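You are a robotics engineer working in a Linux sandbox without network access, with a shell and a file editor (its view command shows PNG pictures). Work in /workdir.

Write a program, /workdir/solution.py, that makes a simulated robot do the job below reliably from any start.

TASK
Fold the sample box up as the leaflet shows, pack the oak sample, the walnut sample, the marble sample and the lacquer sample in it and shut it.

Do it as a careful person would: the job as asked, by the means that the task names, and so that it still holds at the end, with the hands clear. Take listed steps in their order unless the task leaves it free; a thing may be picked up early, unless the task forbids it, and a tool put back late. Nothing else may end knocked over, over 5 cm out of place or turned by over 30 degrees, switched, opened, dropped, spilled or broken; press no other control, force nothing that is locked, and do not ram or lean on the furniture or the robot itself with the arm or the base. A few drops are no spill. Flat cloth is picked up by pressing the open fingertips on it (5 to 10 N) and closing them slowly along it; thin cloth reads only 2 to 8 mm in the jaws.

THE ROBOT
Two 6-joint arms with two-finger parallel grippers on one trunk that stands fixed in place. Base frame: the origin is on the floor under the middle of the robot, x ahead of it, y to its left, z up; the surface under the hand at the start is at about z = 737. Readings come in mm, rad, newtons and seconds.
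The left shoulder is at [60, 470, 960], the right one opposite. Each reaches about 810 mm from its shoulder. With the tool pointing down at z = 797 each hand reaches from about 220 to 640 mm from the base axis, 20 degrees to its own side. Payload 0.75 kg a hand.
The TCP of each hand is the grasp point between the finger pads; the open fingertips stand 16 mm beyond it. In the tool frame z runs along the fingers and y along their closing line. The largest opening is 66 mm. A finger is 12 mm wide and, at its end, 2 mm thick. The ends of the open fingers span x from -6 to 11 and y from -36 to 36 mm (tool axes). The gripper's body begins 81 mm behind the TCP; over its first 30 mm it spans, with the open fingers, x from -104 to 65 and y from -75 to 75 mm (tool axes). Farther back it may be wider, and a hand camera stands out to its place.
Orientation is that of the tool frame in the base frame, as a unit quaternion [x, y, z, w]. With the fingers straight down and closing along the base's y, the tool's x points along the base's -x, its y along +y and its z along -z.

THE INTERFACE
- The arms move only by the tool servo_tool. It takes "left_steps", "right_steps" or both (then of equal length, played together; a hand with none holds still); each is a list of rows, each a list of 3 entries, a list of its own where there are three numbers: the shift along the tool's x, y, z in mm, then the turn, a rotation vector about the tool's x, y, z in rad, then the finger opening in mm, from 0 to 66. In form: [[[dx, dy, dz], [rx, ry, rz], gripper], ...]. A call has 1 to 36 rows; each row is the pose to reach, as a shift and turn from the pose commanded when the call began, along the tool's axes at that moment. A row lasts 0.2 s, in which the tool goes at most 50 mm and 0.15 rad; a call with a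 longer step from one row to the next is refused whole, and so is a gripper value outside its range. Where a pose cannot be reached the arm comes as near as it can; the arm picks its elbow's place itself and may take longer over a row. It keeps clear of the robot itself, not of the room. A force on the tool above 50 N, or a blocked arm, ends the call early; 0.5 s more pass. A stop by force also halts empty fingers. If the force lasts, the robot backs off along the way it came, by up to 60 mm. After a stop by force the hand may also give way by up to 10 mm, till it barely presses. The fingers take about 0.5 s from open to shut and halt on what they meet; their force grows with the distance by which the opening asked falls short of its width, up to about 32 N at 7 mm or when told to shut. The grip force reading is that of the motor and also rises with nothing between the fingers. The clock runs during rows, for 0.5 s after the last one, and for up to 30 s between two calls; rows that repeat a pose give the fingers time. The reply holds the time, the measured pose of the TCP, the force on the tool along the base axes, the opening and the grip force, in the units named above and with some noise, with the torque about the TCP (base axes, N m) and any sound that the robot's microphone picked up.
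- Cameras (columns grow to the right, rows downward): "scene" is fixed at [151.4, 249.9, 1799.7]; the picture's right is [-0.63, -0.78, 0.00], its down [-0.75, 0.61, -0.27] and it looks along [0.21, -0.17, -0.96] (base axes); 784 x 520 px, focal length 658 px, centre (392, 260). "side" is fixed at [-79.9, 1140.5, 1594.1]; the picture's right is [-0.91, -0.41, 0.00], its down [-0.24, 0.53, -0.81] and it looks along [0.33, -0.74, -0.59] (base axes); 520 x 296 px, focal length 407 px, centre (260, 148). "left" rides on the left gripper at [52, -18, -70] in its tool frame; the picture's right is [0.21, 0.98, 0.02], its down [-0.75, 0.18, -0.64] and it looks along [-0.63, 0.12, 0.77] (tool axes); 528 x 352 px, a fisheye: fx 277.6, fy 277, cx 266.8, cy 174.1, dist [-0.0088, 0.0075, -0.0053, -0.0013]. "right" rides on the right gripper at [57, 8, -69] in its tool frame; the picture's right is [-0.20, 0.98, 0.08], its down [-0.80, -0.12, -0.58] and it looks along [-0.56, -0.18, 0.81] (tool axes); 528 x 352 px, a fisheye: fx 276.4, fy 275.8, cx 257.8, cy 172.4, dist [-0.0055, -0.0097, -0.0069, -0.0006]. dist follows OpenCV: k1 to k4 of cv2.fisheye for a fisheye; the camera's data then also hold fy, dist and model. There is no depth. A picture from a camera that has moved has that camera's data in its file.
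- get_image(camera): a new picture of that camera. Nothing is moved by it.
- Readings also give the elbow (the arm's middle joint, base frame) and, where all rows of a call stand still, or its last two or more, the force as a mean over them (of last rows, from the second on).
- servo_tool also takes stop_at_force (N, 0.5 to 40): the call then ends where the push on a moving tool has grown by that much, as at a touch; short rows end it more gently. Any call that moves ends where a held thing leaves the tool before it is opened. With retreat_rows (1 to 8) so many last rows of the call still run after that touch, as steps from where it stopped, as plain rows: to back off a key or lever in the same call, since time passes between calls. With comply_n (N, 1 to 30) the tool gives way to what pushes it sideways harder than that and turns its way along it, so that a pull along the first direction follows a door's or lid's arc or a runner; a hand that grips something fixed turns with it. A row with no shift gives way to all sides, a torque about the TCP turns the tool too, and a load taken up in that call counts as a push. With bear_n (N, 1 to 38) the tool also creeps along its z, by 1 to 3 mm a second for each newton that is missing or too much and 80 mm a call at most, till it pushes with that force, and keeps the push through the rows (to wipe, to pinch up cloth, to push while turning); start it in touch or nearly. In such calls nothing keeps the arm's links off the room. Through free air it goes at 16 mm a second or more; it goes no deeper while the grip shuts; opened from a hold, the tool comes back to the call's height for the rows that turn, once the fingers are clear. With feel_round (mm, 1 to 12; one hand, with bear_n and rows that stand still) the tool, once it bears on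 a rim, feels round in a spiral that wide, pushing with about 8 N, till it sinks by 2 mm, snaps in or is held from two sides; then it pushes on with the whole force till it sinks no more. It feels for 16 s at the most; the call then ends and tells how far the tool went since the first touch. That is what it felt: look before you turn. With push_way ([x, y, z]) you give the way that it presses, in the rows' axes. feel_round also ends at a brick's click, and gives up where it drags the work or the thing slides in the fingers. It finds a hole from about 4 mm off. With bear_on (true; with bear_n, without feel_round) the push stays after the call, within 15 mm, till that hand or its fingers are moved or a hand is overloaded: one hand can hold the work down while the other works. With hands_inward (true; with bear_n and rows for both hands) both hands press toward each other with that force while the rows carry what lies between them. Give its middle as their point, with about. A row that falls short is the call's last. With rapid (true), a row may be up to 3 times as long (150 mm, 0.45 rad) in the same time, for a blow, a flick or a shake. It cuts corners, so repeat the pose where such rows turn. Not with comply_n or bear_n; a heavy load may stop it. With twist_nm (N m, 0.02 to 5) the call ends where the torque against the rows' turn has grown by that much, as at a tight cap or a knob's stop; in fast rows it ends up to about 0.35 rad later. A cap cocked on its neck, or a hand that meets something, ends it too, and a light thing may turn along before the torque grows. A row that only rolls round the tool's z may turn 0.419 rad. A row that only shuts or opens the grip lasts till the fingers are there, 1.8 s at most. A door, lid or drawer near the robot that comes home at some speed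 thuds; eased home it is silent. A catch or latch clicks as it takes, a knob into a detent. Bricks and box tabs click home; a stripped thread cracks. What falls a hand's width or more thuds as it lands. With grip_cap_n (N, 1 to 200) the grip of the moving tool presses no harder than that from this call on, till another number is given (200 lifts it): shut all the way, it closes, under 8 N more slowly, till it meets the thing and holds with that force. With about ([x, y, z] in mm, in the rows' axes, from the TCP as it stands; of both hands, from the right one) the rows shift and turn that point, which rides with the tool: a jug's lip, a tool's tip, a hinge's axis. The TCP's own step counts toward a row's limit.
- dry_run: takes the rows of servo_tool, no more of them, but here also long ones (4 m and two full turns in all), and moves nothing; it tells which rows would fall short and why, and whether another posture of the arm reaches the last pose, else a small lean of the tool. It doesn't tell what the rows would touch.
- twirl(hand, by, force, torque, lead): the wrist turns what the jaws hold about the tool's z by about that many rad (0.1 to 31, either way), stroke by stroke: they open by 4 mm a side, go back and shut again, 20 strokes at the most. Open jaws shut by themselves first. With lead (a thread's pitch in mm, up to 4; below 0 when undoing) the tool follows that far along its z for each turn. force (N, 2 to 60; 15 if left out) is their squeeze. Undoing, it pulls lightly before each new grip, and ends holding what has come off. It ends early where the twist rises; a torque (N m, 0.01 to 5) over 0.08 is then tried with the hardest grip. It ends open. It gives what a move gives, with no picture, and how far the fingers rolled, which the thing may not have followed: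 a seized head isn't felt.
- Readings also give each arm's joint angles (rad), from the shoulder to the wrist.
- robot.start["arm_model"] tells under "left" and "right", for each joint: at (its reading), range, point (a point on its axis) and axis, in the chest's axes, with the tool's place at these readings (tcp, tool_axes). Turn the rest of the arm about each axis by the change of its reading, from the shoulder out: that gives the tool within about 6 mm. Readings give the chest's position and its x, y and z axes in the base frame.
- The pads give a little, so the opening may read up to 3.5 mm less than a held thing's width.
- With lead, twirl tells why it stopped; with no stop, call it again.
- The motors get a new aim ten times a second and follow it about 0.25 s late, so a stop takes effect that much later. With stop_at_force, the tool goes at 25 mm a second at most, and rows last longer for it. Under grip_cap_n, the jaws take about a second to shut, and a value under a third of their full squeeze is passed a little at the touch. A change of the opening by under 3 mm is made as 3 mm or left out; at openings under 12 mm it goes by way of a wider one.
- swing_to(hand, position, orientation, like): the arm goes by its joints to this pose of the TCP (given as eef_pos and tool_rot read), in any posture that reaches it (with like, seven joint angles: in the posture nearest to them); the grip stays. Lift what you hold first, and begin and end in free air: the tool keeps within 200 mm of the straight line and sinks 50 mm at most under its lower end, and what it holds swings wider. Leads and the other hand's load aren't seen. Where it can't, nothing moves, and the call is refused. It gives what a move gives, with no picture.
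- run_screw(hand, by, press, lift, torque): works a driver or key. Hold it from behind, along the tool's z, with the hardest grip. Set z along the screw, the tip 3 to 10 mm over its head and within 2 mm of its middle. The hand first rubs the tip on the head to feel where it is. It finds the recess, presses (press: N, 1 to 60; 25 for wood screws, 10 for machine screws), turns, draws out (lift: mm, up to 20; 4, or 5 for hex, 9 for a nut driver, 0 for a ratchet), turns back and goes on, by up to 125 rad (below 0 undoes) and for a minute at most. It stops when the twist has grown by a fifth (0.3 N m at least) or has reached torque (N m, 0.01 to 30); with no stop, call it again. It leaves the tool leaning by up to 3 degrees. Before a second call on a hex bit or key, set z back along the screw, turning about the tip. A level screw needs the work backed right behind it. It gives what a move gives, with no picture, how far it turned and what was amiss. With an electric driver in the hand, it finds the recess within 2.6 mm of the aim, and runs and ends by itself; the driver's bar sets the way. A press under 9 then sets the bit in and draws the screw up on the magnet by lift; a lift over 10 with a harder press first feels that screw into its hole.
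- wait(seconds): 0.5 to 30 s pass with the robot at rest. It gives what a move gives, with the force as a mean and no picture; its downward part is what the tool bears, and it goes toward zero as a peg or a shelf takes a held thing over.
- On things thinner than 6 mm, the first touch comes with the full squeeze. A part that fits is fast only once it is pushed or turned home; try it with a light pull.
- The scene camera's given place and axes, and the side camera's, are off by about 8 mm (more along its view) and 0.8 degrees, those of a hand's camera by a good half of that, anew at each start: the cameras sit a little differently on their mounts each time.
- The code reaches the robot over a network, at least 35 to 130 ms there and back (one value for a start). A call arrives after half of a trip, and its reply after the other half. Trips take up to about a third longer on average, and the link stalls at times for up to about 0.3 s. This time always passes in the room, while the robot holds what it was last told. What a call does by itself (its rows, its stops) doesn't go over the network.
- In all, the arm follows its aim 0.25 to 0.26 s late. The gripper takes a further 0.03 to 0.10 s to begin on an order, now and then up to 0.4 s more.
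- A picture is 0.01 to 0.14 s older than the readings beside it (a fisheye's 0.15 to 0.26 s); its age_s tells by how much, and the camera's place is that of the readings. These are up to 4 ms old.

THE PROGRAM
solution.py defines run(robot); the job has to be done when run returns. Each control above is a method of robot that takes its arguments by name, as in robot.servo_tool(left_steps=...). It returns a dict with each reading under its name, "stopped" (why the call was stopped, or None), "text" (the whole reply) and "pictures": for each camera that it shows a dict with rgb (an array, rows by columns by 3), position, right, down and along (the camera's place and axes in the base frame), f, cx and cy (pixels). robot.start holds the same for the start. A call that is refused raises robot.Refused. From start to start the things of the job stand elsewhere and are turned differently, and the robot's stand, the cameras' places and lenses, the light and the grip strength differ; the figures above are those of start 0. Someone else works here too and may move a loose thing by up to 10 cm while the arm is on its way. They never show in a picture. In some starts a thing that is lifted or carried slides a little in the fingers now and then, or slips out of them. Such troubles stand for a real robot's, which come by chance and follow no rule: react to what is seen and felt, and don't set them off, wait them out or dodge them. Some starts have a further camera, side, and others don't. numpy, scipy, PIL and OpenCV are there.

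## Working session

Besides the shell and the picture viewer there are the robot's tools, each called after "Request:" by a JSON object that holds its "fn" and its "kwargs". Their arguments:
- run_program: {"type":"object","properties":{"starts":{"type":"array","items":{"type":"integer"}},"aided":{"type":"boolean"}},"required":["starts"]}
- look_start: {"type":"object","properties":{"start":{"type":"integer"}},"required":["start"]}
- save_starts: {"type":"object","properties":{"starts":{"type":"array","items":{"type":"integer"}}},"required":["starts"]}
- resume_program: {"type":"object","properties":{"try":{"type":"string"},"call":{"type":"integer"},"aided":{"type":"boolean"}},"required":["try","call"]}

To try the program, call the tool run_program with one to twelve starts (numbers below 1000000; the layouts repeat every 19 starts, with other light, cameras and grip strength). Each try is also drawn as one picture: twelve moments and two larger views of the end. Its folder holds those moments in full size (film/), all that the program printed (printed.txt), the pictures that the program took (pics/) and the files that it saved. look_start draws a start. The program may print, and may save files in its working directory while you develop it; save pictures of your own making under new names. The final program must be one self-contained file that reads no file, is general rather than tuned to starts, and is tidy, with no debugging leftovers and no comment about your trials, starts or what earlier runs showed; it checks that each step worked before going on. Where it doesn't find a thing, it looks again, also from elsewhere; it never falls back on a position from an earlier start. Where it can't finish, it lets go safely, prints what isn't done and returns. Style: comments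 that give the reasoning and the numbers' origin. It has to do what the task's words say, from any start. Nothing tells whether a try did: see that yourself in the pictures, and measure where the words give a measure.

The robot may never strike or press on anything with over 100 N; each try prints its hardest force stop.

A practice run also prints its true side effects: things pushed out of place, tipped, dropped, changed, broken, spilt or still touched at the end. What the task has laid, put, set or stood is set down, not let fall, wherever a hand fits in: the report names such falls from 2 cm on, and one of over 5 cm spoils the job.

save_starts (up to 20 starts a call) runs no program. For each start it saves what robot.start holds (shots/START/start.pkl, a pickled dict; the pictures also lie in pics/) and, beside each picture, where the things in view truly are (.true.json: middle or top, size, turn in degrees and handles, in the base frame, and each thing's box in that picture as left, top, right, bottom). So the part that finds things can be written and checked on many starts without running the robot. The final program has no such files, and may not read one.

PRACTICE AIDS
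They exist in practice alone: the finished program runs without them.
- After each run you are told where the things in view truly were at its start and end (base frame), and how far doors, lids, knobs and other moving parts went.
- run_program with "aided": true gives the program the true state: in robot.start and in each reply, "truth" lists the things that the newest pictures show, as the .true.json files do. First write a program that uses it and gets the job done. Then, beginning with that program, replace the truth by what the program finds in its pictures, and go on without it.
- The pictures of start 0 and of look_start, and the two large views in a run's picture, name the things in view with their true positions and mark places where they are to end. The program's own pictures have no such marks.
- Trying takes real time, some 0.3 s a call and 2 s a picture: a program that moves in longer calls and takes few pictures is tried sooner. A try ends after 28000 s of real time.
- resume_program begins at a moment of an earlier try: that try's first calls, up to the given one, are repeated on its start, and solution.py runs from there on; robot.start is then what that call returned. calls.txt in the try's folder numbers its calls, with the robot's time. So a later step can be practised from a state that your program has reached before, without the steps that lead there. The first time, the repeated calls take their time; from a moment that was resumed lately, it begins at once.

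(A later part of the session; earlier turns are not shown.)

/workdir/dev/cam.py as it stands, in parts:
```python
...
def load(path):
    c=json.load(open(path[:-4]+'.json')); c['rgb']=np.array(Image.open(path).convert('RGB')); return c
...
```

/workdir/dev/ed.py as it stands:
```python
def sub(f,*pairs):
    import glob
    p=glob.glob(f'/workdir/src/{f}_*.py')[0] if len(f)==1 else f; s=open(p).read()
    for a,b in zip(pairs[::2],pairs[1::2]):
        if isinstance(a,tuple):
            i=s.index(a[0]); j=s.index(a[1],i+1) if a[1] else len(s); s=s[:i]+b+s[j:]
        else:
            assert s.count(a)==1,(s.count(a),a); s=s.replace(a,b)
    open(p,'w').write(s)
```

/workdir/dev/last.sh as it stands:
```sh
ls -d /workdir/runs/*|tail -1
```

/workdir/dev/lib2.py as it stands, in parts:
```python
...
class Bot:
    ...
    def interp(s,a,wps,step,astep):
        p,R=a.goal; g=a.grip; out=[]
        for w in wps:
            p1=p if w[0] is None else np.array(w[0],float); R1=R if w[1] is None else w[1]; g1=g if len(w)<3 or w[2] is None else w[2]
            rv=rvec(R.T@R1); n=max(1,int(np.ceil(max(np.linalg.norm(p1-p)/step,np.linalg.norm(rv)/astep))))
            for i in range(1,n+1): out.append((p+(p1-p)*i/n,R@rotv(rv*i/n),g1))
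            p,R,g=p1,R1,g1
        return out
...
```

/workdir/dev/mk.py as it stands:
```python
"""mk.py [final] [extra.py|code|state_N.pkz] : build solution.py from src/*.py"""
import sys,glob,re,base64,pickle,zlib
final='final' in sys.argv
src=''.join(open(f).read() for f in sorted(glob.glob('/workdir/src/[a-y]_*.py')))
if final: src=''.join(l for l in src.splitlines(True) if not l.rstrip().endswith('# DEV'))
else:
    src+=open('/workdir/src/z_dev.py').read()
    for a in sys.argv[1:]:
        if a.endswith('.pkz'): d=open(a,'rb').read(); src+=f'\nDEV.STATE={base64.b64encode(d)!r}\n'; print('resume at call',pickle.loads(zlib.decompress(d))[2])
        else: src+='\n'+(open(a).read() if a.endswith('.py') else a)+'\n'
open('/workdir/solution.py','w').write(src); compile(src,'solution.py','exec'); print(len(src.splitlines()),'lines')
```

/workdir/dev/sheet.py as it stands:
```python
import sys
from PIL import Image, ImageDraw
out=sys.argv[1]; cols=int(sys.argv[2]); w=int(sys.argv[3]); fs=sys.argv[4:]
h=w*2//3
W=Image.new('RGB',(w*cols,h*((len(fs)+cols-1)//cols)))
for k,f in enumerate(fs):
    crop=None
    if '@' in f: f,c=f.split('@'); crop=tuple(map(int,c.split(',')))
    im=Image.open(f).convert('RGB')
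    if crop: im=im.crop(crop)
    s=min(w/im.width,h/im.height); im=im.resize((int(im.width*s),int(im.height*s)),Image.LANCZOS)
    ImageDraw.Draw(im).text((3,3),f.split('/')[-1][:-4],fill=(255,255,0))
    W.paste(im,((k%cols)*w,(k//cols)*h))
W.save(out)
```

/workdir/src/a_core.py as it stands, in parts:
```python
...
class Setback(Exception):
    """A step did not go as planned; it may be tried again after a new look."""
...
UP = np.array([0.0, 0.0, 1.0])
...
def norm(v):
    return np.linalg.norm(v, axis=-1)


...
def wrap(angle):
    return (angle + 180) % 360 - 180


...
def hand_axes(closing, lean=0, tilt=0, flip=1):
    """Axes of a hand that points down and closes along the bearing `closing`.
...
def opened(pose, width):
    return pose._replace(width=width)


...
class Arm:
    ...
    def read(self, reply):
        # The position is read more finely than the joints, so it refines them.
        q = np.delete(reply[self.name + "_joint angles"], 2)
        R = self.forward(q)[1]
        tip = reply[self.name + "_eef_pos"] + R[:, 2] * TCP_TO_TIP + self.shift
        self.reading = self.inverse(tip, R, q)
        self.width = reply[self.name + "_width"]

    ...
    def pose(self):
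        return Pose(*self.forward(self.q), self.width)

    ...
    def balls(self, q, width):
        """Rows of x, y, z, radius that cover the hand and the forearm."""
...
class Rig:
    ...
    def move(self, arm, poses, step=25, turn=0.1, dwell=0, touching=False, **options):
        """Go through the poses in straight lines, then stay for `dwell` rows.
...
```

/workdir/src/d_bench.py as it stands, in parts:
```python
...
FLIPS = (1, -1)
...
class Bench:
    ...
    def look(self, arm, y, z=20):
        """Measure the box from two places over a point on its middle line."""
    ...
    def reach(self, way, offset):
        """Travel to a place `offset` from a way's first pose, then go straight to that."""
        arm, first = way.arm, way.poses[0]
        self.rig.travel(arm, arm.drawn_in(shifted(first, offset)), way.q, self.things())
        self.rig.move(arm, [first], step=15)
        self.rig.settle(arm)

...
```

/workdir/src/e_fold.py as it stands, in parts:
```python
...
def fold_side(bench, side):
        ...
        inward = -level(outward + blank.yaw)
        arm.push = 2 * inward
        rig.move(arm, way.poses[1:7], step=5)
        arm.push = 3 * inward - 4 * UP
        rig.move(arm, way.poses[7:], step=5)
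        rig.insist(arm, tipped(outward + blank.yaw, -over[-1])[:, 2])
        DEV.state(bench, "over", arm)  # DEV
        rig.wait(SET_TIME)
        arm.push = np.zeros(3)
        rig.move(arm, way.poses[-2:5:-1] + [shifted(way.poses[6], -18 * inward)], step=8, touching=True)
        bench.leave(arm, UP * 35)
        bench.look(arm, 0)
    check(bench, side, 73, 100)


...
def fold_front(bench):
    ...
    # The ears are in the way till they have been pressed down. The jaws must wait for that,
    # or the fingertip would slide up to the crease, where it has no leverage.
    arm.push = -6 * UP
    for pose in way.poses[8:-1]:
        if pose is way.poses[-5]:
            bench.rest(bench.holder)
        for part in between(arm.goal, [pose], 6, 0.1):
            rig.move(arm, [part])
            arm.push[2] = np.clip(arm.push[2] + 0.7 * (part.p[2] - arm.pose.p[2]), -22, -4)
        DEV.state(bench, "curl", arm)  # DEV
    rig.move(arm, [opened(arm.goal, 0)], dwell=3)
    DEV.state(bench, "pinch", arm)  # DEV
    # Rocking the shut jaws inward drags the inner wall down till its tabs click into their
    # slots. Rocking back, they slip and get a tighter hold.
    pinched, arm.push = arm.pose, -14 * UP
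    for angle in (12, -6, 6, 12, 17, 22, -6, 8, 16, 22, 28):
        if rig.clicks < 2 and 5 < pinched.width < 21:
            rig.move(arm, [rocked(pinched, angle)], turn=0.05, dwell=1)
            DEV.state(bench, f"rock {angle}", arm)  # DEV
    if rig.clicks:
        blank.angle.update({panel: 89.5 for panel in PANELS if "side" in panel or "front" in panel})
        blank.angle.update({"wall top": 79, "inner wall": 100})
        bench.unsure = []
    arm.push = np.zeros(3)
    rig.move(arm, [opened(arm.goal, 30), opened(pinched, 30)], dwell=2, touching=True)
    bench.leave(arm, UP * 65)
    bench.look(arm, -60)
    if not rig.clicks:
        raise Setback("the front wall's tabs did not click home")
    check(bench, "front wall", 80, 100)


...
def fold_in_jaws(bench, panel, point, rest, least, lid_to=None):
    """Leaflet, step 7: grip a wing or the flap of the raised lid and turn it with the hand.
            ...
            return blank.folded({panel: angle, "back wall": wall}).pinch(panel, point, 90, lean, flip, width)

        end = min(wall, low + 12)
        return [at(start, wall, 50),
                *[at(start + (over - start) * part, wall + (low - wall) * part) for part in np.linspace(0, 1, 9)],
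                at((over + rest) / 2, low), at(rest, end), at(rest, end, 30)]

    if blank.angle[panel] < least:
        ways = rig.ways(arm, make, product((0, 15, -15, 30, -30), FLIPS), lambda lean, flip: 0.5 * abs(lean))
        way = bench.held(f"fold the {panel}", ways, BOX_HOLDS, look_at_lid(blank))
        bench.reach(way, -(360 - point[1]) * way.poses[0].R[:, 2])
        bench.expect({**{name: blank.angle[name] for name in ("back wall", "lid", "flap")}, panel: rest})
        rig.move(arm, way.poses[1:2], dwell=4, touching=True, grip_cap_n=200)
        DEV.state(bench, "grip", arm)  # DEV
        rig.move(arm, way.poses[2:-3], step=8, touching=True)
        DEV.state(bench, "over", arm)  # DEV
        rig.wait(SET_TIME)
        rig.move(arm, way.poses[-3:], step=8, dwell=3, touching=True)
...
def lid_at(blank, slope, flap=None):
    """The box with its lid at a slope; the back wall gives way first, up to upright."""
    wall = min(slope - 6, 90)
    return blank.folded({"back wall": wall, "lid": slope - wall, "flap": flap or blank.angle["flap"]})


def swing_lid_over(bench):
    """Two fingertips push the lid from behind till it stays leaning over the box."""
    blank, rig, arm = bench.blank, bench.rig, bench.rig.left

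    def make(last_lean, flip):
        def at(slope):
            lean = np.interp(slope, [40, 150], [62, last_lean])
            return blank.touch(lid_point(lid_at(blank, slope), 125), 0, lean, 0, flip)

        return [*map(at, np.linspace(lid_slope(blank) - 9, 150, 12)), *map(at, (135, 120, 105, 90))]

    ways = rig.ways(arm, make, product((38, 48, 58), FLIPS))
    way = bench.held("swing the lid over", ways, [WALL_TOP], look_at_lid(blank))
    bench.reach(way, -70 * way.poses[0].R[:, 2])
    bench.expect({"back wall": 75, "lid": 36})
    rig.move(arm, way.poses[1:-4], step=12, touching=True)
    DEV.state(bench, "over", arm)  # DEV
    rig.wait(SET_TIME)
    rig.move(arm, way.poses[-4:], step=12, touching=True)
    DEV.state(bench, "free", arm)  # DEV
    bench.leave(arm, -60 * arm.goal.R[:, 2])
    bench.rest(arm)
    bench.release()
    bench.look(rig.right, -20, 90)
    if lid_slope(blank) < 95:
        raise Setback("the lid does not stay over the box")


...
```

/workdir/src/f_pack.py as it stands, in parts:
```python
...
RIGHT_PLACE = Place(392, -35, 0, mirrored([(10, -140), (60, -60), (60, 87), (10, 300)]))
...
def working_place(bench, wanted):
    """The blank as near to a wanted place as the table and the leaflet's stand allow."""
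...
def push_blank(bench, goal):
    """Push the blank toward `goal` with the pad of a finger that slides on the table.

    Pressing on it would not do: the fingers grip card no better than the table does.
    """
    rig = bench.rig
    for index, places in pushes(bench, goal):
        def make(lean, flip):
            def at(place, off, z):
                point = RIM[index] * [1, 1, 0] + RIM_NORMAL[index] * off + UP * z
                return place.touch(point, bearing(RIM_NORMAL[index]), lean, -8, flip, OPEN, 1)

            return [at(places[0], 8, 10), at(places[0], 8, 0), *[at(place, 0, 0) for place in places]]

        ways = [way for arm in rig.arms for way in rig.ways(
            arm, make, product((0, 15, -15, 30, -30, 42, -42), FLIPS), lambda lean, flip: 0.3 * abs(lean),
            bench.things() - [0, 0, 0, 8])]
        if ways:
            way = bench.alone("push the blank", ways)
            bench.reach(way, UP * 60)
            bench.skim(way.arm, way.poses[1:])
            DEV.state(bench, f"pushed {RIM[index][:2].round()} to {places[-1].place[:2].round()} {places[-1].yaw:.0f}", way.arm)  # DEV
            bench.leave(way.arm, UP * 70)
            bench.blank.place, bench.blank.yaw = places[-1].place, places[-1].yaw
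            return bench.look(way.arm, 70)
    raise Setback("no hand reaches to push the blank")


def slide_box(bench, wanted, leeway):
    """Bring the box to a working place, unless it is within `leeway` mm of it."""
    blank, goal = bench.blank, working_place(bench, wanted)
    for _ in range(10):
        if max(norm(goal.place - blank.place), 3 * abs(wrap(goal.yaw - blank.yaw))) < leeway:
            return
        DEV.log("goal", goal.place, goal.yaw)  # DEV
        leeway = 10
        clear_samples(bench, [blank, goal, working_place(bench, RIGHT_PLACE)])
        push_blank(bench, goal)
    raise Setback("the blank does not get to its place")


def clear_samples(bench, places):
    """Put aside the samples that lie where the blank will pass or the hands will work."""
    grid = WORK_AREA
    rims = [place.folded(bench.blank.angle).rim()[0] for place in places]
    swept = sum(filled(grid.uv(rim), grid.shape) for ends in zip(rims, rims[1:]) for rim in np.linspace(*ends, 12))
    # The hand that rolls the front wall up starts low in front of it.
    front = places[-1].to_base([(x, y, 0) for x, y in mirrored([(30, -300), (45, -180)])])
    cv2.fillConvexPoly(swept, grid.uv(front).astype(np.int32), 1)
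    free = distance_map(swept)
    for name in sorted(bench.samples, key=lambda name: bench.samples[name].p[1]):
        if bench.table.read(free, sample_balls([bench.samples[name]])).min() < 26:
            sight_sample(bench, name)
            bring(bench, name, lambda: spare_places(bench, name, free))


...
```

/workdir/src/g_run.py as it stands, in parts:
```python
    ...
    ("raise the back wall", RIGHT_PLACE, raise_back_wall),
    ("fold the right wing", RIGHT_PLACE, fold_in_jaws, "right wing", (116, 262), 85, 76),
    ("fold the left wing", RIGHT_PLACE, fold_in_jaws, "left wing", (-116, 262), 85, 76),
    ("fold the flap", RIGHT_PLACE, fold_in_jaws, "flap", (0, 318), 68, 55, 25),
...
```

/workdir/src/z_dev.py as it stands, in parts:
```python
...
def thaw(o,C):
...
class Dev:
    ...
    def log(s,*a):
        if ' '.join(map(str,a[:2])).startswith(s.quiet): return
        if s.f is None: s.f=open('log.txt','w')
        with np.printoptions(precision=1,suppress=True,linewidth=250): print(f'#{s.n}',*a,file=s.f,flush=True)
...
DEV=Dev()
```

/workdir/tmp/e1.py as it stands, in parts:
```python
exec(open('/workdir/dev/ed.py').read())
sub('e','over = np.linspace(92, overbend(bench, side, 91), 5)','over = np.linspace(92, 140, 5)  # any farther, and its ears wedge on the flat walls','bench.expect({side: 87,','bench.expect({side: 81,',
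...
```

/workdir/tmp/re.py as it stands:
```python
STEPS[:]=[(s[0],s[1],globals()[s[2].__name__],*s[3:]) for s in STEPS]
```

```bash
cd /workdir && python3 - <<'E'
exec(open('/workdir/dev/ed.py').read())
sub('e','arm.push[2] = np.clip(arm.push[2] + 0.7 * (part.p[2] - arm.pose.p[2]), -22, -4)','arm.push = -UP * np.interp(arm.pose.p[2] - part.p[2], [0, 6, 14], [3, 7, 22])',
'''    if rig.clicks:
        blank.angle.update({panel: 89.5''','''    arm.push = np.zeros(3)
    if rig.clicks:
        blank.angle.update({panel: 89.5''',
'''    arm.push = np.zeros(3)
    rig.move(arm, [opened(arm.goal, 30), opened(pinched, 30)], dwell=2, touching=True)
''','''        rig.move(arm, [opened(arm.goal, 30), opened(pinched, 30)], dwell=2, touching=True)
    else:
        rig.move(arm, way.poses[-2:8:-1], step=6, touching=True)
''')
sub('f','''            return bench.look(way.arm, 70)
    raise Setback("no hand reaches to push the blank")''','''            bench.look(way.arm, 70)
            return True
    return False''',
'''Pressing on it would not do: the fingers grip card no better than the table does.
''','''Pressing on it would not do: the fingers grip card no better than the table does.
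    Tells whether any useful push was within reach.
''',
('    for _ in range(10):\n        if max(norm(goal','def clear_samples'),'''
    def astray():
        return max(norm(goal.place - blank.place), 3 * abs(wrap(goal.yaw - blank.yaw)))

    for count in range(10):
        if astray() < (8 + count if count else leeway):
            break
        DEV.log("goal", goal.place, goal.yaw)  # DEV
        clear_samples(bench, [blank, goal, working_place(bench, RIGHT_PLACE)])
        if not push_blank(bench, goal):
            break
    if astray() > 30:
        raise Setback("the blank does not get to its place")


''')
E
python3 dev/mk.py runs/069_start14/front.pkz "DEV.patience=3"
```

```text
resume at call 496
2272 lines
```

Request:
{"fn": "resume_program", "kwargs": {"try": "069_start14", "call": 496, "aided": true}}

```text
start 14: the program ran to its end; ended at 1688 s after 247 calls; force stops 3, the hardest at 51 N; side effects: none; picture: runs/076_start14/film.png
truly, at the start (base frame, mm): sample box middle [399.0, 244.0, 738.0], turned 7.0 degrees; oak sample middle [419.0, -22.0, 746.0], turned 65.0 degrees; sample box inside top [399.0, 246.0, 740.0], turned 7.0 degrees; walnut sample middle [294.0, -173.0, 746.0], turned -64.0 degrees; marble sample middle [284.0, -68.0, 746.0], turned 9.0 degrees; lacquer sample middle [429.0, -147.0, 746.0], turned 75.0 degrees; sample box front wall middle [413.0, 134.0, 738.0], turned to -0.0 degrees (shut 90.0, open 0.0); sample box wall top middle [417.0, 107.0, 738.0], turned to -0.0 degrees (shut 90.0, open 0.0); sample box left front ear middle [299.0, 118.0, 738.0], turned to -0.0 degrees (shut 90.0, open 0.0); sample box inner wall middle [420.0, 80.0, 738.0], turned to 0.0 degrees (shut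 90.0, open 0.0); sample box left side middle [285.0, 229.0, 738.0], turned to 0.0 degrees (shut 90.0, open 0.0); sample box right front ear middle [528.0, 147.0, 738.0], turned to -0.0 degrees (shut 90.0, open 0.0); sample box right side middle [514.0, 259.0, 738.0], turned to 0.0 degrees (shut 90.0, open 0.0); sample box back wall middle [385.0, 354.0, 738.0], turned to -0.0 degrees (shut 90.0, open 0.0); sample box left back ear middle [271.0, 339.0, 738.0], turned to 0.0 degrees (shut 90.0, open 0.0); sample box right back ear middle [500.0, 368.0, 738.0], turned to 0.0 degrees (shut 90.0, open 0.0)
truly, at the end (base frame, mm): sample box middle [398.0, -68.0, 738.0], turned 2.0 degrees; oak sample middle [432.0, -23.0, 749.0], turned -178.0 degrees; sample box inside top [398.0, -66.0, 740.0], turned 2.0 degrees; walnut sample middle [362.0, -24.0, 749.0], turned 1.0 degrees; marble sample middle [434.0, -93.0, 749.0], turned 2.0 degrees; lacquer sample middle [365.0, -98.0, 749.0], turned -178.0 degrees; sample box lid flap middle [392.0, 109.0, 938.0], turned to 55.4 degrees (shut 90.0, open 0.0); sample box left front ear middle [339.0, -154.0, 763.0], turned to 89.6 degrees (shut 90.0, open 0.0); sample box wall top middle [401.0, -152.0, 786.0], turned to 85.1 degrees (shut 90.0, open 0.0); sample box front wall middle [402.0, -155.0, 762.0], turned to 89.4 degrees (shut 90.0, open 0.0); sample box inner wall middle [401.0, -148.0, 763.0], turned to 94.0 degrees (shut 90.0, open 0.0); sample box left lid wing middle [303.0, 67.0, 857.0], turned to 78.3 degrees (shut 90.0, open 0.0); sample box lid middle [393.0, 85.0, 847.0], turned to 19.8 degrees (shut 90.0, open 0.0); sample box left side middle [307.0, -71.0, 762.0], turned to 89.0 degrees (shut 90.0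, open 0.0); sample box right lid wing middle [484.0, 73.0, 857.0], turned to 78.1 degrees (shut 90.0, open 0.0); sample box back wall middle [395.0, 35.0, 755.0], turned to 45.9 degrees (shut 90.0, open 0.0)
truly, parts that move: sample box front wall turns from 90 (shut) to 0 (open) degrees: -0 at the start, -0 to 90.6 on the way, 89.4 at the end; sample box wall top turns from 90 (shut) to 0 (open) degrees: -0 at the start, -0 to 85.2 on the way, 85.1 at the end; sample box left front ear turns from 90 (shut) to 0 (open) degrees: -0 at the start, -0 to 101.5 on the way, 89.6 at the end; sample box inner wall turns from 90 (shut) to 0 (open) degrees: 0 at the start, 0 to 120.8 on the way, 94 at the end; sample box left side turns from 90 (shut) to 0 (open) degrees: 0 at the start, 0 to 89.7 on the way, 89 at the end; sample box right front ear turns from 90 (shut) to 0 (open) degrees: -0 at the start, -0 to 90.2 on the way, 90.2 at the end; sample box right side turns from 90 (shut) to 0 (open) degrees: 0 at the start, 0 to 89.8 on the way, 89 at the end; sample box back wall turns from 90 (shut) to 0 (open) degrees: -0 at the start, -1.6 to 45.9 on the way, 45.9 at the end
Could not shut the box: the left arm was stopped: stopped in row 28 (left hand): the force on the tool passed its limit at 50 N (the readings are from after the stop); the commanded pose is now the measured one.
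```

```bash
cd /workdir && cut -c1-150 $(dev/last.sh)/log.txt | grep -vE "shut [0-9]|held f|plan|goal|held thing"
```

```text
#496 ===== 8 fold the left front ear t=0
#496 ===== 9 fold and lock the front wall t=0
#500   up lag 0,-2,-2 push 0,0,0 w66.0 err 1,-1,0,0 FW=67 WT=33 IW=70 RS=83 LS=78 LFE=98 RBE=92 LBE=93
#501   curl lag 0,-4,-3 push 0,0,-3 w66.0 err 1,-1,0,0 
#502   curl lag 0,-4,-3 push 0,0,-3 w66.0 err 1,-1,0,0 FW=72 LFE=102
#505   curl lag 1,2,4 push 0,0,-6 w54.0 err 1,-1,0,0 FW=79 WT=29 LFE=97
#507   curl lag 1,4,6 push 0,0,-8 w50.0 err 1,-1,0,0 FW=82 WT=17 IW=84 LS=80
#514   curl lag 2,1,6 push 0,0,-7 w41.0 err 1,-1,0,-2 FW=77 WT=22 IW=98 RS=87 LS=88 LFE=91
#516   curl lag 2,4,4 push 0,0,-6 w31.8 err 1,-2,0,-2 FW=83 IW=111 RS=90
#519   curl lag -1,-2,-4 push 0,0,-3 w20.5 err 2,3,0,-1 FW=89 WT=51
#521   curl lag -1,-2,-4 push 0,0,-3 w10.0 err 1,2,0,-1 WT=58 IW=120
#522   pinch lag 0,-2,-4 push 0,0,-3 w8.0 err 1,2,0,-1 
#523   rock 12 lag 0,5,-2 push 0,0,-14 w11.5 err 1,2,0,-1 WT=77 IW=103
#524   rock -6 lag 0,-6,0 push 0,0,-14 w8.0 err 1,4,0,-1 tilt4 WT=60 IW=120
#525   rock 6 lag 0,2,-1 push 0,0,-14 w9.0 err 1,3,0,-1 WT=70 IW=110
#526 !! servo_tool heard: click, click
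#526   rock 12 lag 0,4,-2 push 0,0,-14 w11.8 err 1,3,0,-1 WT=80 IW=101
#533   look 0.88 [392. -51.] 1 err 0,-3,0,-1 WT=78
#533 ===== 10 raise the back wall t=1161
#540   tipped lag -1,0,-1 push 0,0,0 w8.2 err 1,-2,0,-1 tilt6 IW=104
#541   round lag 0,0,-1 push 0,0,0 w59.5 err 1,-2,0,-1 tilt6 
#542   grip lag 1,0,1 push 0,0,0 w8.0 err 0,0,0,-1 tilt5 FL=23
#546   over lag 0,2,0 push 0,0,0 w7.0 err 2,-1,0,-1 L=11 FL=-2
#556   look 0.91 [390. -51.] 1 err 0,-1,0,-1 WT=75(est 79) IW=104(est 100) BW=38 L=-0 FL=4
#556 ===== 11 fold the right wing t=1222
#565   look 0.91 [391. -51.] 1 err 1,-2,0,-1 WT=75(est 79) IW=104(est 100)
#571   grip lag 0,0,-1 push 0,0,0 w1.8 err 0,-2,0,-1 
#572   over lag 5,5,-5 push 0,0,0 w3.0 err 0,-2,0,-1 L=-10 FL=-24 RW=132
#579   look 0.91 [391. -50.] 1 err 0,-1,0,-1 WT=75(est 79) IW=104(est 100) FL=-10
#579 ===== 12 fold the left wing t=1295
#584   grip lag 1,0,1 push 0,0,0 w2.0 err 0,-1,0,-1 
#585   over lag -2,3,0 push 0,0,0 w2.5 err 0,-1,0,-1 L=-7 FL=-28 LW=132
#592   look 0.91 [391. -51.] 1 err 0,-2,0,-1 WT=75(est 79) IW=104(est 100) FL=-12
#592 ===== 13 fold the flap t=1344
#596   grip lag 1,0,-1 push 0,0,0 w1.8 err 0,-2,0,-1 
#597   over lag 1,0,2 push 0,0,0 w1.8 err 0,-2,0,-1 L=-0 FL=111
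#604   look 0.94 [392. -51.] 1 err 1,-2,0,-1 WT=75(est 79) IW=104(est 100) BW=36 FL=66
#604 ===== 14 pack the oak sample t=1386
#608   sample oak [ 610. -300.] moved 0 0.96 err [ 0. -2.] 0
#614   sample oak [ 610. -300.] moved 0 0.96 err [ 0. -2.] 0
#618   gripped lag 0,0,0 push 0,0,0 w49.0 err 2,-1,0,-1 RW=80 LW=80
#623   put lag 0,1,1 push 0,0,0 w49.0 err 2,-1,0,-1 
#625   sample oak [425.8  -8.1] moved 0 0.96 err [ 1.8 -3.1] 0
#625 ===== 15 pack the walnut sample t=1429
#627   sample walnut [ 288.5 -291.5] moved 2 0.97 err [-0.5 -2.5] 0
#630   sample walnut [ 288.5 -291.5] moved 0 0.96 err [-0.5 -2.5] 0
#633   gripped lag -1,-1,-1 push 0,0,0 w49.0 err 2,-1,0,-1 
#638   put lag -1,0,1 push 0,0,0 w49.0 err 2,-1,0,-1 
#640   sample walnut [355.8  -9.8] moved 0 0.97 err [ 2.8 -3.8] 0
#640 ===== 16 pack the marble sample t=1457
#642   sample marble [ 490. -310.] moved 0 0.97 err [ 0. -2.] 1
#645   sample marble [ 488.5 -310. ] moved 2 0.95 err [-1.5 -2. ] 1
#654   gripped lag -2,-1,-2 push 0,0,0 w49.5 err 2,-1,0,-1 
#658   put lag -1,-1,-1 push 0,0,0 w49.5 err 2,-1,0,-1 
#660   sample marble [427.5 -78.1] moved 0 0.97 err [ 2.5 -4.1] 0
#660 ===== 17 pack the lacquer sample t=1487
#662   sample lacquer [ 548.5 -231.5] moved 2 0.98 err [ 0.5 -3.5] 0
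#666   sample lacquer [ 550. -230.] moved 2 0.96 err [ 2. -2.] 0
#674   gripped lag -1,1,1 push 0,0,0 w49.0 err 2,-1,0,-1 
#678   put lag 0,-1,1 push 0,0,0 w49.0 err 2,-1,0,-1 
#680   sample lacquer [357.5 -79.8] moved 0 0.98 err [1.5 0.2] 0
#680 ===== 18 shut the box t=1515
#680 held swing the lid over (38, -1) 41 ((-83, 51), 0, 15, 1, 66.0) 22 27 False
#687   look 0.84 [390. -52.] 1 err 0,-2,0,-1 
#690 !! servo_tool stopped in row 36 (left hand): the force on the tool passed its limit at 51 N (the readings are from after the stop); the commanded
#690 SETBACK the left arm was stopped: stopped in row 36 (left hand): the force on the tool passed its limit at 51 N (the readings are from after the 
#701   look 0.84 [392. -58.] 2 err 0,-3,0,0 WT=79 BW=44 L=19
#701 held swing the lid over (58, -1) 47 ((-83, 51), 0, 15, 1, 66.0) 23 33 False
#709   look 0.70 [393. -57.] 2 err 1,-2,0,0 IW=100 RFE=90
#712 !! servo_tool stopped in row 29 (left hand): the force on the tool passed its limit at 50 N (the readings are from after the stop); the commanded
#712 SETBACK the left arm was stopped: stopped in row 29 (left hand): the force on the tool passed its limit at 50 N (the readings are from after the 
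#724   look 0.69 [394. -64.] 1 err -1,-3,0,-1 WT=82(est 79) FL=55(est 66)
#724 held swing the lid over (58, -1) 47 ((-83, 51), 0, 15, 1, 66.0) 22 32 False
#732   look 0.82 [394. -64.] 1 err -1,-3,0,-1 WT=82(est 79) IW=97 FL=55(est 66)
#736 !! servo_tool stopped in row 28 (left hand): the force on the tool passed its limit at 50 N (the readings are from after the stop); the commanded
#736 SETBACK the left arm was stopped: stopped in row 28 (left hand): the force on the tool passed its limit at 50 N (the readings are from after the 
```

```bash
cd /workdir && cat > dev/ov_fn.py <<'E'
"""ov_fn.py func old new [old new..] -> tmp/x.py override"""
import sys,glob,re
s=''.join(open(f).read() for f in sorted(glob.glob('/workdir/src/[a-y]_*.py')))
i=s.index('\ndef '+sys.argv[1]+'('); j=i+1+re.search(r'\n\n\n',s[i+1:]).start(); f=s[i:j]
for a,b in zip(sys.argv[2::2],sys.argv[3::2]):
    assert f.count(a)==1,(f.count(a),a); f=f.replace(a,b)
open('/workdir/tmp/x.py','w').write(f+'\n'+open('/workdir/tmp/re.py').read())
E
python3 dev/ov_fn.py swing_lid_over 'rig.move(arm, way.poses[1:-4], step=12, touching=True)' 'DEV.tips=True; DEV.slow(bench,arm,way.poses[1:-4],("right","scene"),step=12,touching=True)'; python3 dev/mk.py runs/076_start14/state_18.pkz "DEV.patience=1" tmp/x.py
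```

```text
resume at call 680
2302 lines
```

Request:
{"fn": "resume_program", "kwargs": {"try": "076_start14", "call": 680, "aided": true}}

```text
start 14: the program ran to its end; ended at 1573 s after 47 calls; force stops 1, the hardest at 50 N; side effects: none; picture: runs/077_start14/film.png
truly, at the start (base frame, mm): sample box middle [399.0, 244.0, 738.0], turned 7.0 degrees; oak sample middle [419.0, -22.0, 746.0], turned 65.0 degrees; sample box inside top [399.0, 246.0, 740.0], turned 7.0 degrees; walnut sample middle [294.0, -173.0, 746.0], turned -64.0 degrees; marble sample middle [284.0, -68.0, 746.0], turned 9.0 degrees; lacquer sample middle [429.0, -147.0, 746.0], turned 75.0 degrees; sample box front wall middle [413.0, 134.0, 738.0], turned to -0.0 degrees (shut 90.0, open 0.0); sample box wall top middle [417.0, 107.0, 738.0], turned to -0.0 degrees (shut 90.0, open 0.0); sample box left front ear middle [299.0, 118.0, 738.0], turned to -0.0 degrees (shut 90.0, open 0.0); sample box inner wall middle [420.0, 80.0, 738.0], turned to 0.0 degrees (shut 90.0, open 0.0); sample box left side middle [285.0, 229.0, 738.0], turned to 0.0 degrees (shut 90.0, open 0.0); sample box right front ear middle [528.0, 147.0, 738.0], turned to -0.0 degrees (shut 90.0, open 0.0); sample box right side middle [514.0, 259.0, 738.0], turned to 0.0 degrees (shut 90.0, open 0.0); sample box back wall middle [385.0, 354.0, 738.0], turned to -0.0 degrees (shut 90.0, open 0.0); sample box left back ear middle [271.0, 339.0, 738.0], turned to 0.0 degrees (shut 90.0, open 0.0); sample box right back ear middle [500.0, 368.0, 738.0], turned to 0.0 degrees (shut 90.0, open 0.0)
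truly, at the end (base frame, mm): sample box middle [393.0, -55.0, 738.0], turned 2.0 degrees; oak sample middle [427.0, -10.0, 749.0], turned -179.0 degrees; sample box inside top [393.0, -54.0, 740.0], turned 2.0 degrees; walnut sample middle [357.0, -12.0, 749.0], turned 1.0 degrees; marble sample middle [429.0, -79.0, 749.0], turned 1.0 degrees; lacquer sample middle [359.0, -85.0, 749.0], turned -179.0 degrees; sample box lid flap middle [388.0, 125.0, 933.0], turned to 66.0 degrees (shut 90.0, open 0.0); sample box left lid wing middle [298.0, 84.0, 856.0], turned to 78.9 degrees (shut 90.0, open 0.0); sample box left front ear middle [332.0, -140.0, 763.0], turned to 89.6 degrees (shut 90.0, open 0.0); sample box wall top middle [395.0, -139.0, 787.0], turned to 80.2 degrees (shut 90.0, open 0.0); sample box lid middle [389.0, 102.0, 845.0], turned to 19.0 degrees (shut 90.0, open 0.0); sample box front wall middle [395.0, -142.0, 762.0], turned to 89.5 degrees (shut 90.0, open 0.0); sample box inner wall middle [395.0, -135.0, 764.0], turned to 98.8 degrees (shut 90.0, open 0.0); sample box right lid wing middle [480.0, 89.0, 856.0], turned to 78.6 degrees (shut 90.0, open 0.0); sample box left side middle [301.0, -58.0, 762.0], turned to 88.7 degrees (shut 90.0, open 0.0); sample box back wall middle [390.0, 48.0, 755.0], turned to 44.7 degrees (shut 90.0, open 0.0)
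truly, parts that move: sample box front wall turns from 90 (shut) to 0 (open) degrees: -0 at the start, -0 to 90.7 on the way, 89.5 at the end; sample box wall top turns from 90 (shut) to 0 (open) degrees: -0 at the start, -0 to 80.3 on the way, 80.2 at the end; sample box left front ear turns from 90 (shut) to 0 (open) degrees: -0 at the start, -0 to 101.5 on the way, 89.6 at the end; sample box inner wall turns from 90 (shut) to 0 (open) degrees: 0 at the start, 0 to 120.8 on the way, 98.8 at the end; sample box left side turns from 90 (shut) to 0 (open) degrees: 0 at the start, 0 to 89.7 on the way, 88.7 at the end; sample box right front ear turns from 90 (shut) to 0 (open) degrees: -0 at the start, -0 to -0 on the way, -0 at the end; sample box right side turns from 90 (shut) to 0 (open) degrees: 0 at the start, 0 to 89.8 on the way, 88.7 at the end; sample box back wall turns from 90 (shut) to 0 (open) degrees: -0 at the start, -1.6 to 44.7 on the way, 44.7 at the end
Could not shut the box: the left arm was stopped: stopped in row 3 (left hand): the force on the tool passed its limit at 50 N (the readings are from after the stop); the commanded pose is now the measured one.
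```

```bash
cd /workdir && R=$(dev/last.sh); cut -c1-170 $R/log.txt | grep -vE "shut [0-9]|plan|goal|held thing"; ls $R/pics | grep png | tr '\n' ' '
```

```text
#680 ===== 18 shut the box t=0
#680 held swing the lid over (38, -1) 41 ((-83, 51), 0, 15, 1, 66.0) 22 27 False
#687   look 0.84 [390. -52.] 1 err 0,-2,0,-1 FW=91 WT=77 IW=102 FL=66 RS=89 LS=89 LFE=90 RBE=92 LBE=93 RW=80 LW=80
#690   0 F[-2  1 -6] lag 0,0,-1 push 0,0,0 w65.8 err 0,-2,0,-1  [-32.9 224.9 105.2] [ 32.9 225.  105.4]
#693   1 F[ 0  1 -7] lag 0,0,-1 push 0,0,0 w65.8 err 0,-2,0,-1  [-32.6 202.8 130.9] [ 33.2 203.  130.6]
#696   2 F[-1  2 -6] lag 0,0,0 push 0,0,0 w65.8 err 0,-2,0,-1 L=2 [-32.5 175.5 152.2] [ 33.3 176.  152. ]
#699   3 F[-1  1 -6] lag 0,1,-1 push 0,0,0 w65.8 err 0,-2,0,-1  [-33.3 145.8 167.1] [ 32.5 146.3 167.1]
#702   4 F[-8  6  1] lag 0,0,-1 push 0,0,0 w65.8 err 0,-2,0,-1 L=6 [-33.1 112.5 176.1] [ 32.7 112.9 176. ]
#705   5 F[-7  7  1] lag 0,0,0 push 0,0,0 w65.8 err 0,-2,0,-1  [-32.8  78.6 178.9] [ 33.   78.7 178.8]
#708   6 F[-7  9  1] lag 0,1,0 push 0,0,0 w65.8 err 0,-2,0,-1 L=17 [-32.6  52.5 174.9] [ 33.2  52.8 174.8]
#711   7 F[-8 10  0] lag 2,1,0 push 0,0,0 w65.8 err 0,-2,0,-1 L=27 [-30.5  29.4 166.3] [ 35.3  29.9 166.4]
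#714   8 F[-7 11  0] lag 2,2,0 push 0,0,0 w66.0 err 0,-2,0,-1 L=37 FL=63 [-30.7   9.  153.8] [ 35.3   9.5 153.5]
#717   9 F[-12  21  11] lag 3,1,13 push 0,0,0 w66.0 err 0,-2,1,-1 tilt4 WT=80 L=42 FL=46 [-30.1 -10.4 150.3] [ 35.9 -10.2 150.6]
#720 !! servo_tool stopped in row 3 (left hand): the force on the tool passed its limit at 50 N (the readings are from after the stop); the commanded pose is now the meas
#720 SETBACK the left arm was stopped: stopped in row 3 (left hand): the force on the tool passed its limit at 50 N (the readings are from after the stop); the commanded 
750_left.png 752_left.png 756_right.png 757_scene.png 759_right.png 760_scene.png 762_right.png 763_scene.png 765_right.png 766_scene.png 768_right.png 769_scene.png 771_right.png 772_scene.png 774_right.png 775_scene.png 777_right.png 778_scene.png 780_right.png 781_scene.png 783_right.png 784_scene.png 
```

```bash
cd /workdir && R=$(dev/last.sh); python3 dev/sheet.py tmp/s.png 2 520 $R/pics/{777_right,780_right,783_right,784_scene}.png
```

```text
(no output)
```

View /workdir/tmp/s.png

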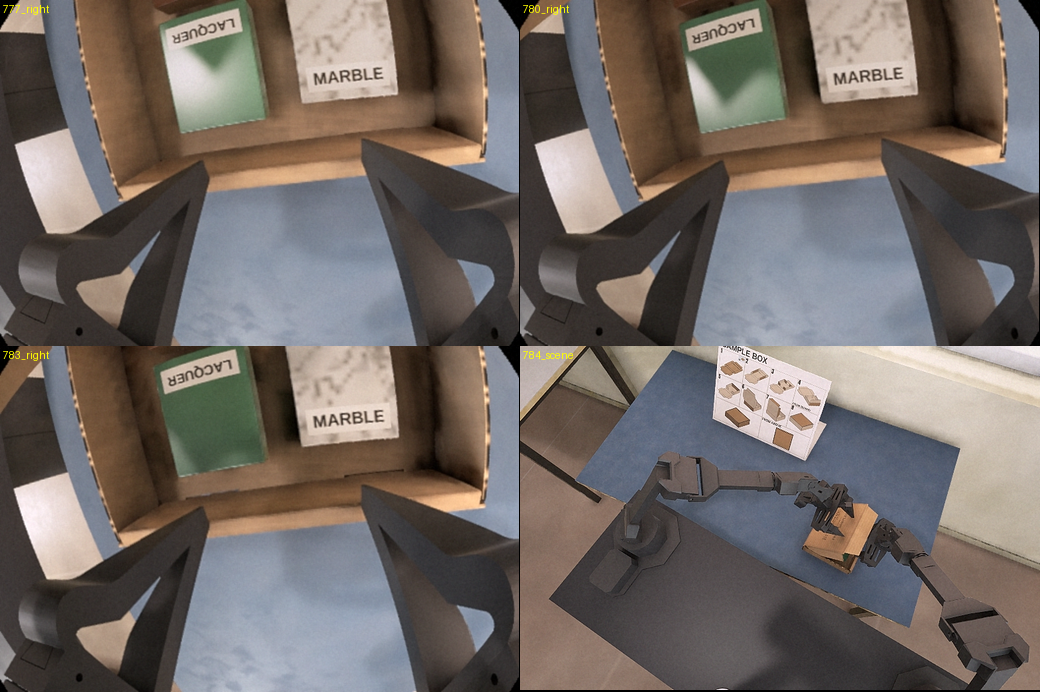

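```bash
cd /workdir && python3 - <<'E'
exec(open('/workdir/dev/ed.py').read())
sub('e','''    ways = rig.ways(arm, make, product((38, 48, 58), FLIPS))
''','''    swept = np.vstack([lid_at(blank, slope).balls() for slope in (120, 135, 150)])
    swept = swept[swept[:, 2] > blank.place[2] + 80]
    ways = [way._replace(balls=np.vstack([way.balls, swept]))
            for way in rig.ways(arm, make, product((38, 48, 58), FLIPS))]
''')
E
python3 dev/mk.py runs/076_start14/state_18.pkz "DEV.patience=1"
```

```text
resume at call 680
2275 lines
```

Request:
{"fn": "resume_program", "kwargs": {"try": "076_start14", "call": 680, "aided": true}}

```text
start 14: the program ran to its end; ended at 1606 s after 25 calls; force stops 0; side effects: none; picture: runs/078_start14/film.png
truly, at the start (base frame, mm): sample box middle [399.0, 244.0, 738.0], turned 7.0 degrees; oak sample middle [419.0, -22.0, 746.0], turned 65.0 degrees; sample box inside top [399.0, 246.0, 740.0], turned 7.0 degrees; walnut sample middle [294.0, -173.0, 746.0], turned -64.0 degrees; marble sample middle [284.0, -68.0, 746.0], turned 9.0 degrees; lacquer sample middle [429.0, -147.0, 746.0], turned 75.0 degrees; sample box front wall middle [413.0, 134.0, 738.0], turned to -0.0 degrees (shut 90.0, open 0.0); sample box wall top middle [417.0, 107.0, 738.0], turned to -0.0 degrees (shut 90.0, open 0.0); sample box left front ear middle [299.0, 118.0, 738.0], turned to -0.0 degrees (shut 90.0, open 0.0); sample box inner wall middle [420.0, 80.0, 738.0], turned to 0.0 degrees (shut 90.0, open 0.0); sample box left side middle [285.0, 229.0, 738.0], turned to 0.0 degrees (shut 90.0, open 0.0); sample box right front ear middle [528.0, 147.0, 738.0], turned to -0.0 degrees (shut 90.0, open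 0.0); sample box right side middle [514.0, 259.0, 738.0], turned to 0.0 degrees (shut 90.0, open 0.0); sample box back wall middle [385.0, 354.0, 738.0], turned to -0.0 degrees (shut 90.0, open 0.0); sample box left back ear middle [271.0, 339.0, 738.0], turned to 0.0 degrees (shut 90.0, open 0.0); sample box right back ear middle [500.0, 368.0, 738.0], turned to 0.0 degrees (shut 90.0, open 0.0)
truly, at the end (base frame, mm): sample box middle [393.0, -50.0, 738.0], turned 1.0 degrees; oak sample middle [428.0, -10.0, 749.0], turned -180.0 degrees; sample box inside top [393.0, -49.0, 740.0], turned 1.0 degrees; walnut sample middle [357.0, -12.0, 749.0], turned 1.0 degrees; marble sample middle [429.0, -74.0, 749.0], turned 0.0 degrees; lacquer sample middle [359.0, -80.0, 749.0], turned -180.0 degrees; sample box lid flap middle [391.0, 121.0, 937.0], turned to 65.8 degrees (shut 90.0, open 0.0); sample box left lid wing middle [300.0, 86.0, 858.0], turned to 76.6 degrees (shut 90.0, open 0.0); sample box lid middle [391.0, 102.0, 848.0], turned to 20.8 degrees (shut 90.0, open 0.0); sample box wall top middle [394.0, -134.0, 786.0], turned to 84.8 degrees (shut 90.0, open 0.0); sample box front wall middle [394.0, -137.0, 762.0], turned to 89.4 degrees (shut 90.0, open 0.0); sample box inner wall middle [394.0, -130.0, 763.0], turned to 94.3 degrees (shut 90.0, open 0.0); sample box right lid wing middle [483.0, 88.0, 858.0], turned to 76.4 degrees (shut 90.0, open 0.0); sample box left side middle [301.0, -51.0, 762.0], turned to 89.0 degrees (shut 90.0, open 0.0); sample box back wall middle [392.0, 53.0, 755.0], turned to 45.9 degrees (shut 90.0, open 0.0); sample box left back ear middle [327.0, 31.0, 763.0], turned to 93.5 degrees (shut 90.0, open 0.0)
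truly, parts that move: sample box front wall turns from 90 (shut) to 0 (open) degrees: -0 at the start, -0 to 90.7 on the way, 89.4 at the end; sample box wall top turns from 90 (shut) to 0 (open) degrees: -0 at the start, -0 to 85 on the way, 84.8 at the end; sample box left front ear turns from 90 (shut) to 0 (open) degrees: -0 at the start, -0 to -0 on the way, -0 at the end; sample box inner wall turns from 90 (shut) to 0 (open) degrees: 0 at the start, 0 to 103.7 on the way, 94.3 at the end; sample box left side turns from 90 (shut) to 0 (open) degrees: 0 at the start, 0 to 89 on the way, 89 at the end; sample box right front ear turns from 90 (shut) to 0 (open) degrees: -0 at the start, -0 to 90.1 on the way, 90.1 at the end; sample box right side turns from 90 (shut) to 0 (open) degrees: 0 at the start, 0 to 88.9 on the way, 88.9 at the end; sample box back wall turns from 90 (shut) to 0 (open) degrees: -0 at the start, -0 to 91 on the way, 45.9 at the end
Could not shut the box: the lid does not stay over the box.
```

```bash
cd /workdir && R=$(dev/last.sh); cut -c1-170 $R/log.txt | grep -vE "shut [0-9]|goal|held thing"; ls $R/pics | grep png | tr '\n' ' '
```

```text
#680 ===== 18 shut the box t=0
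#680 held swing the lid over (38, -1) 41 ((-83, 51), 0, 50, 1, 66.0) 21 20 False
#690   look 0.83 [390. -52.] 1 err 0,-2,0,-1 FW=91 WT=75(est 79) IW=104(est 100) FL=66 RS=89 LS=89 RFE=90 RBE=92 LBE=93 RW=80 LW=80
#694   over lag 3,-4,41 push 0,0,0 w66.0 err 0,0,1,-1 tilt10 WT=83 IW=97 BW=91 L=42
#696   free lag 0,-1,0 push 0,0,0 w65.8 err -4,-2,0,0 WT=85 IW=94 BW=70 L=28 RW=76 LW=77
#704   look 0.79 [392. -53.] 0 err -1,-3,0,-1 WT=85(est 79) IW=94(est 100) BW=46 L=21 LW=77(est 81)
#704 SETBACK the lid does not stay over the box
753_left.png 755_left.png 768_right.png 770_right.png 
```

```bash
cd /workdir && cat > tmp/k.py <<'E'
exec(open('/workdir/dev/load.py').read())
st=pickle.loads(zlib.decompress(open('runs/076_start14/state_11.pkz','rb').read()))[0]; b=thaw(st,{})
print('z for lean 30',hand_axes(90,30,-90)[:,2])
class X(Exception): pass
def held(p,ways,*a): print(p,[(w.option,round(w.margin)) for w in ways]); raise X
b.held=held
for place in ((392,-35,0),(392,-60,0),(410,-20,5),(420,40,20)):
  b.blank.place[:2]=place[:2]; b.blank.yaw=place[2]
  for a in (("right wing",(119,262),90,84),("left wing",(-119,262),90,84)):
    try: fold_in_jaws(b,*a)
    except X: pass
E
python3 tmp/k.py
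```

```text
Traceback (most recent call last):
  File "/workdir/tmp/k.py", line 1, in <module>
    exec(open('/workdir/dev/load.py').read())
  File "<string>", line 1, in <module>
  File "/workdir/tmp/re.py", line 1, in <module>
    STEPS[:]=[(s[0],s[1],globals()[s[2].__name__],*s[3:]) for s in STEPS]
NameError: name 'STEPS' is not defined
```

```bash
cd /workdir && mv tmp/re.py dev/restep.txt && sed -i 's#/workdir/tmp/re.py#/workdir/dev/restep.txt#' dev/ov_fn.py && python3 tmp/k.py
```

```text
z for lean 30 [ 0.5  -0.87 -0.  ]
fold the right wing [((0, -1), 47), ((15, -1), 42), ((-15, -1), 29), ((30, 1), 38)]
fold the left wing [((0, 1), 47), ((15, -1), 31), ((-15, 1), 42), ((-30, 1), 7)]
fold the right wing [((0, -1), 47), ((15, -1), 42), ((-15, -1), 21), ((30, 1), 38)]
fold the left wing [((0, 1), 46), ((15, -1), 29), ((-15, 1), 42), ((-30, 1), 7)]
fold the right wing [((0, -1), 47), ((15, -1), 42), ((-15, -1), 32), ((30, 1), 37), ((-30, -1), 3)]
fold the left wing [((0, 1), 46), ((15, -1), 27), ((-15, 1), 36), ((-30, 1), 1)]
fold the right wing [((0, -1), 46), ((15, 1), 41), ((-15, -1), 23), ((30, 1), 36)]
fold the left wing [((0, -1), 15)]
```

```bash
cd /workdir && python3 - <<'E'
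exec(open('/workdir/dev/ed.py').read())
sub('e','''        ways = rig.ways(arm, make, product((0, 15, -15, 30, -30), FLIPS), lambda lean, flip: 0.5 * abs(lean))
        way = bench.held(f"fold the {panel}"''','''        # A hand that leans away from a wing's crease has more room between wing and lid.
        ways = rig.ways(arm, make, product(range(-27, 28, 9), FLIPS),
                        lambda lean, flip: 0.8 * abs(lean + 18 * np.sign(point[0])))
        way = bench.held(f"fold the {panel}"''')
sub('g','(116, 262), 85, 76','(119, 263), 92, 84','(-116, 262), 85, 76','(-119, 263), 92, 84')
E
python3 dev/mk.py runs/076_start14/state_11.pkz "DEV.patience=2"
```

```text
resume at call 556
2277 lines
```

Request:
{"fn": "resume_program", "kwargs": {"try": "076_start14", "call": 556, "aided": true}}

```text
start 14: the program ran to its end; ended at 1689 s after 170 calls; force stops 0; side effects: none; picture: runs/079_start14/film.png
truly, at the start (base frame, mm): sample box middle [399.0, 244.0, 738.0], turned 7.0 degrees; oak sample middle [419.0, -22.0, 746.0], turned 65.0 degrees; sample box inside top [399.0, 246.0, 740.0], turned 7.0 degrees; walnut sample middle [294.0, -173.0, 746.0], turned -64.0 degrees; marble sample middle [284.0, -68.0, 746.0], turned 9.0 degrees; lacquer sample middle [429.0, -147.0, 746.0], turned 75.0 degrees; sample box front wall middle [413.0, 134.0, 738.0], turned to -0.0 degrees (shut 90.0, open 0.0); sample box wall top middle [417.0, 107.0, 738.0], turned to -0.0 degrees (shut 90.0, open 0.0); sample box left front ear middle [299.0, 118.0, 738.0], turned to -0.0 degrees (shut 90.0, open 0.0); sample box inner wall middle [420.0, 80.0, 738.0], turned to 0.0 degrees (shut 90.0, open 0.0); sample box left side middle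 [285.0, 229.0, 738.0], turned to 0.0 degrees (shut 90.0, open 0.0); sample box right front ear middle [528.0, 147.0, 738.0], turned to -0.0 degrees (shut 90.0, open 0.0); sample box right side middle [514.0, 259.0, 738.0], turned to 0.0 degrees (shut 90.0, open 0.0); sample box back wall middle [385.0, 354.0, 738.0], turned to -0.0 degrees (shut 90.0, open 0.0); sample box left back ear middle [271.0, 339.0, 738.0], turned to 0.0 degrees (shut 90.0, open 0.0); sample box right back ear middle [500.0, 368.0, 738.0], turned to 0.0 degrees (shut 90.0, open 0.0)
truly, at the end (base frame, mm): sample box middle [391.0, -48.0, 738.0], turned 2.0 degrees; oak sample middle [423.0, -5.0, 749.0], turned -179.0 degrees; sample box inside top [391.0, -46.0, 740.0], turned 2.0 degrees; walnut sample middle [353.0, -7.0, 749.0], turned 2.0 degrees; marble sample middle [427.0, -74.0, 749.0], turned 1.0 degrees; lacquer sample middle [355.0, -77.0, 749.0], turned -178.0 degrees; sample box lid flap middle [387.0, 79.0, 945.0], turned to 66.5 degrees (shut 90.0, open 0.0); sample box left front ear middle [331.0, -133.0, 763.0], turned to 89.6 degrees (shut 90.0, open 0.0); sample box wall top middle [394.0, -131.0, 787.0], turned to 75.1 degrees (shut 90.0, open 0.0); sample box lid middle [387.0, 83.0, 855.0], turned to 33.0 degrees (shut 90.0, open 0.0); sample box left lid wing middle [300.0, 63.0, 861.0], turned to 89.1 degrees (shut 90.0, open 0.0); sample box front wall middle [394.0, -134.0, 762.0], turned to 89.6 degrees (shut 90.0, open 0.0); sample box inner wall middle [393.0, -127.0, 764.0], turned to 103.8 degrees (shut 90.0, open 0.0); sample box right lid wing middle [475.0, 68.0, 861.0], turned to 88.4 degrees (shut 90.0, open 0.0); sample box left side middle [299.0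, -51.0, 762.0], turned to 88.6 degrees (shut 90.0, open 0.0); sample box back wall middle [388.0, 55.0, 756.0], turned to 48.2 degrees (shut 90.0, open 0.0)
truly, parts that move: sample box front wall turns from 90 (shut) to 0 (open) degrees: -0 at the start, -0 to 90.6 on the way, 89.6 at the end; sample box wall top turns from 90 (shut) to 0 (open) degrees: -0 at the start, -0 to 79.8 on the way, 75.1 at the end; sample box left front ear turns from 90 (shut) to 0 (open) degrees: -0 at the start, -0 to 101.5 on the way, 89.6 at the end; sample box inner wall turns from 90 (shut) to 0 (open) degrees: 0 at the start, 0 to 120.8 on the way, 103.8 at the end; sample box left side turns from 90 (shut) to 0 (open) degrees: 0 at the start, 0 to 89.7 on the way, 88.6 at the end; sample box right front ear turns from 90 (shut) to 0 (open) degrees: -0 at the start, -0 to -0 on the way, -0 at the end; sample box right side turns from 90 (shut) to 0 (open) degrees: 0 at the start, 0 to 89.8 on the way, 88.7 at the end; sample box back wall turns from 90 (shut) to 0 (open) degrees: -0 at the start, -1.6 to 48.2 on the way, 48.2 at the end
Could not shut the box: the lid does not stay over the box.
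```

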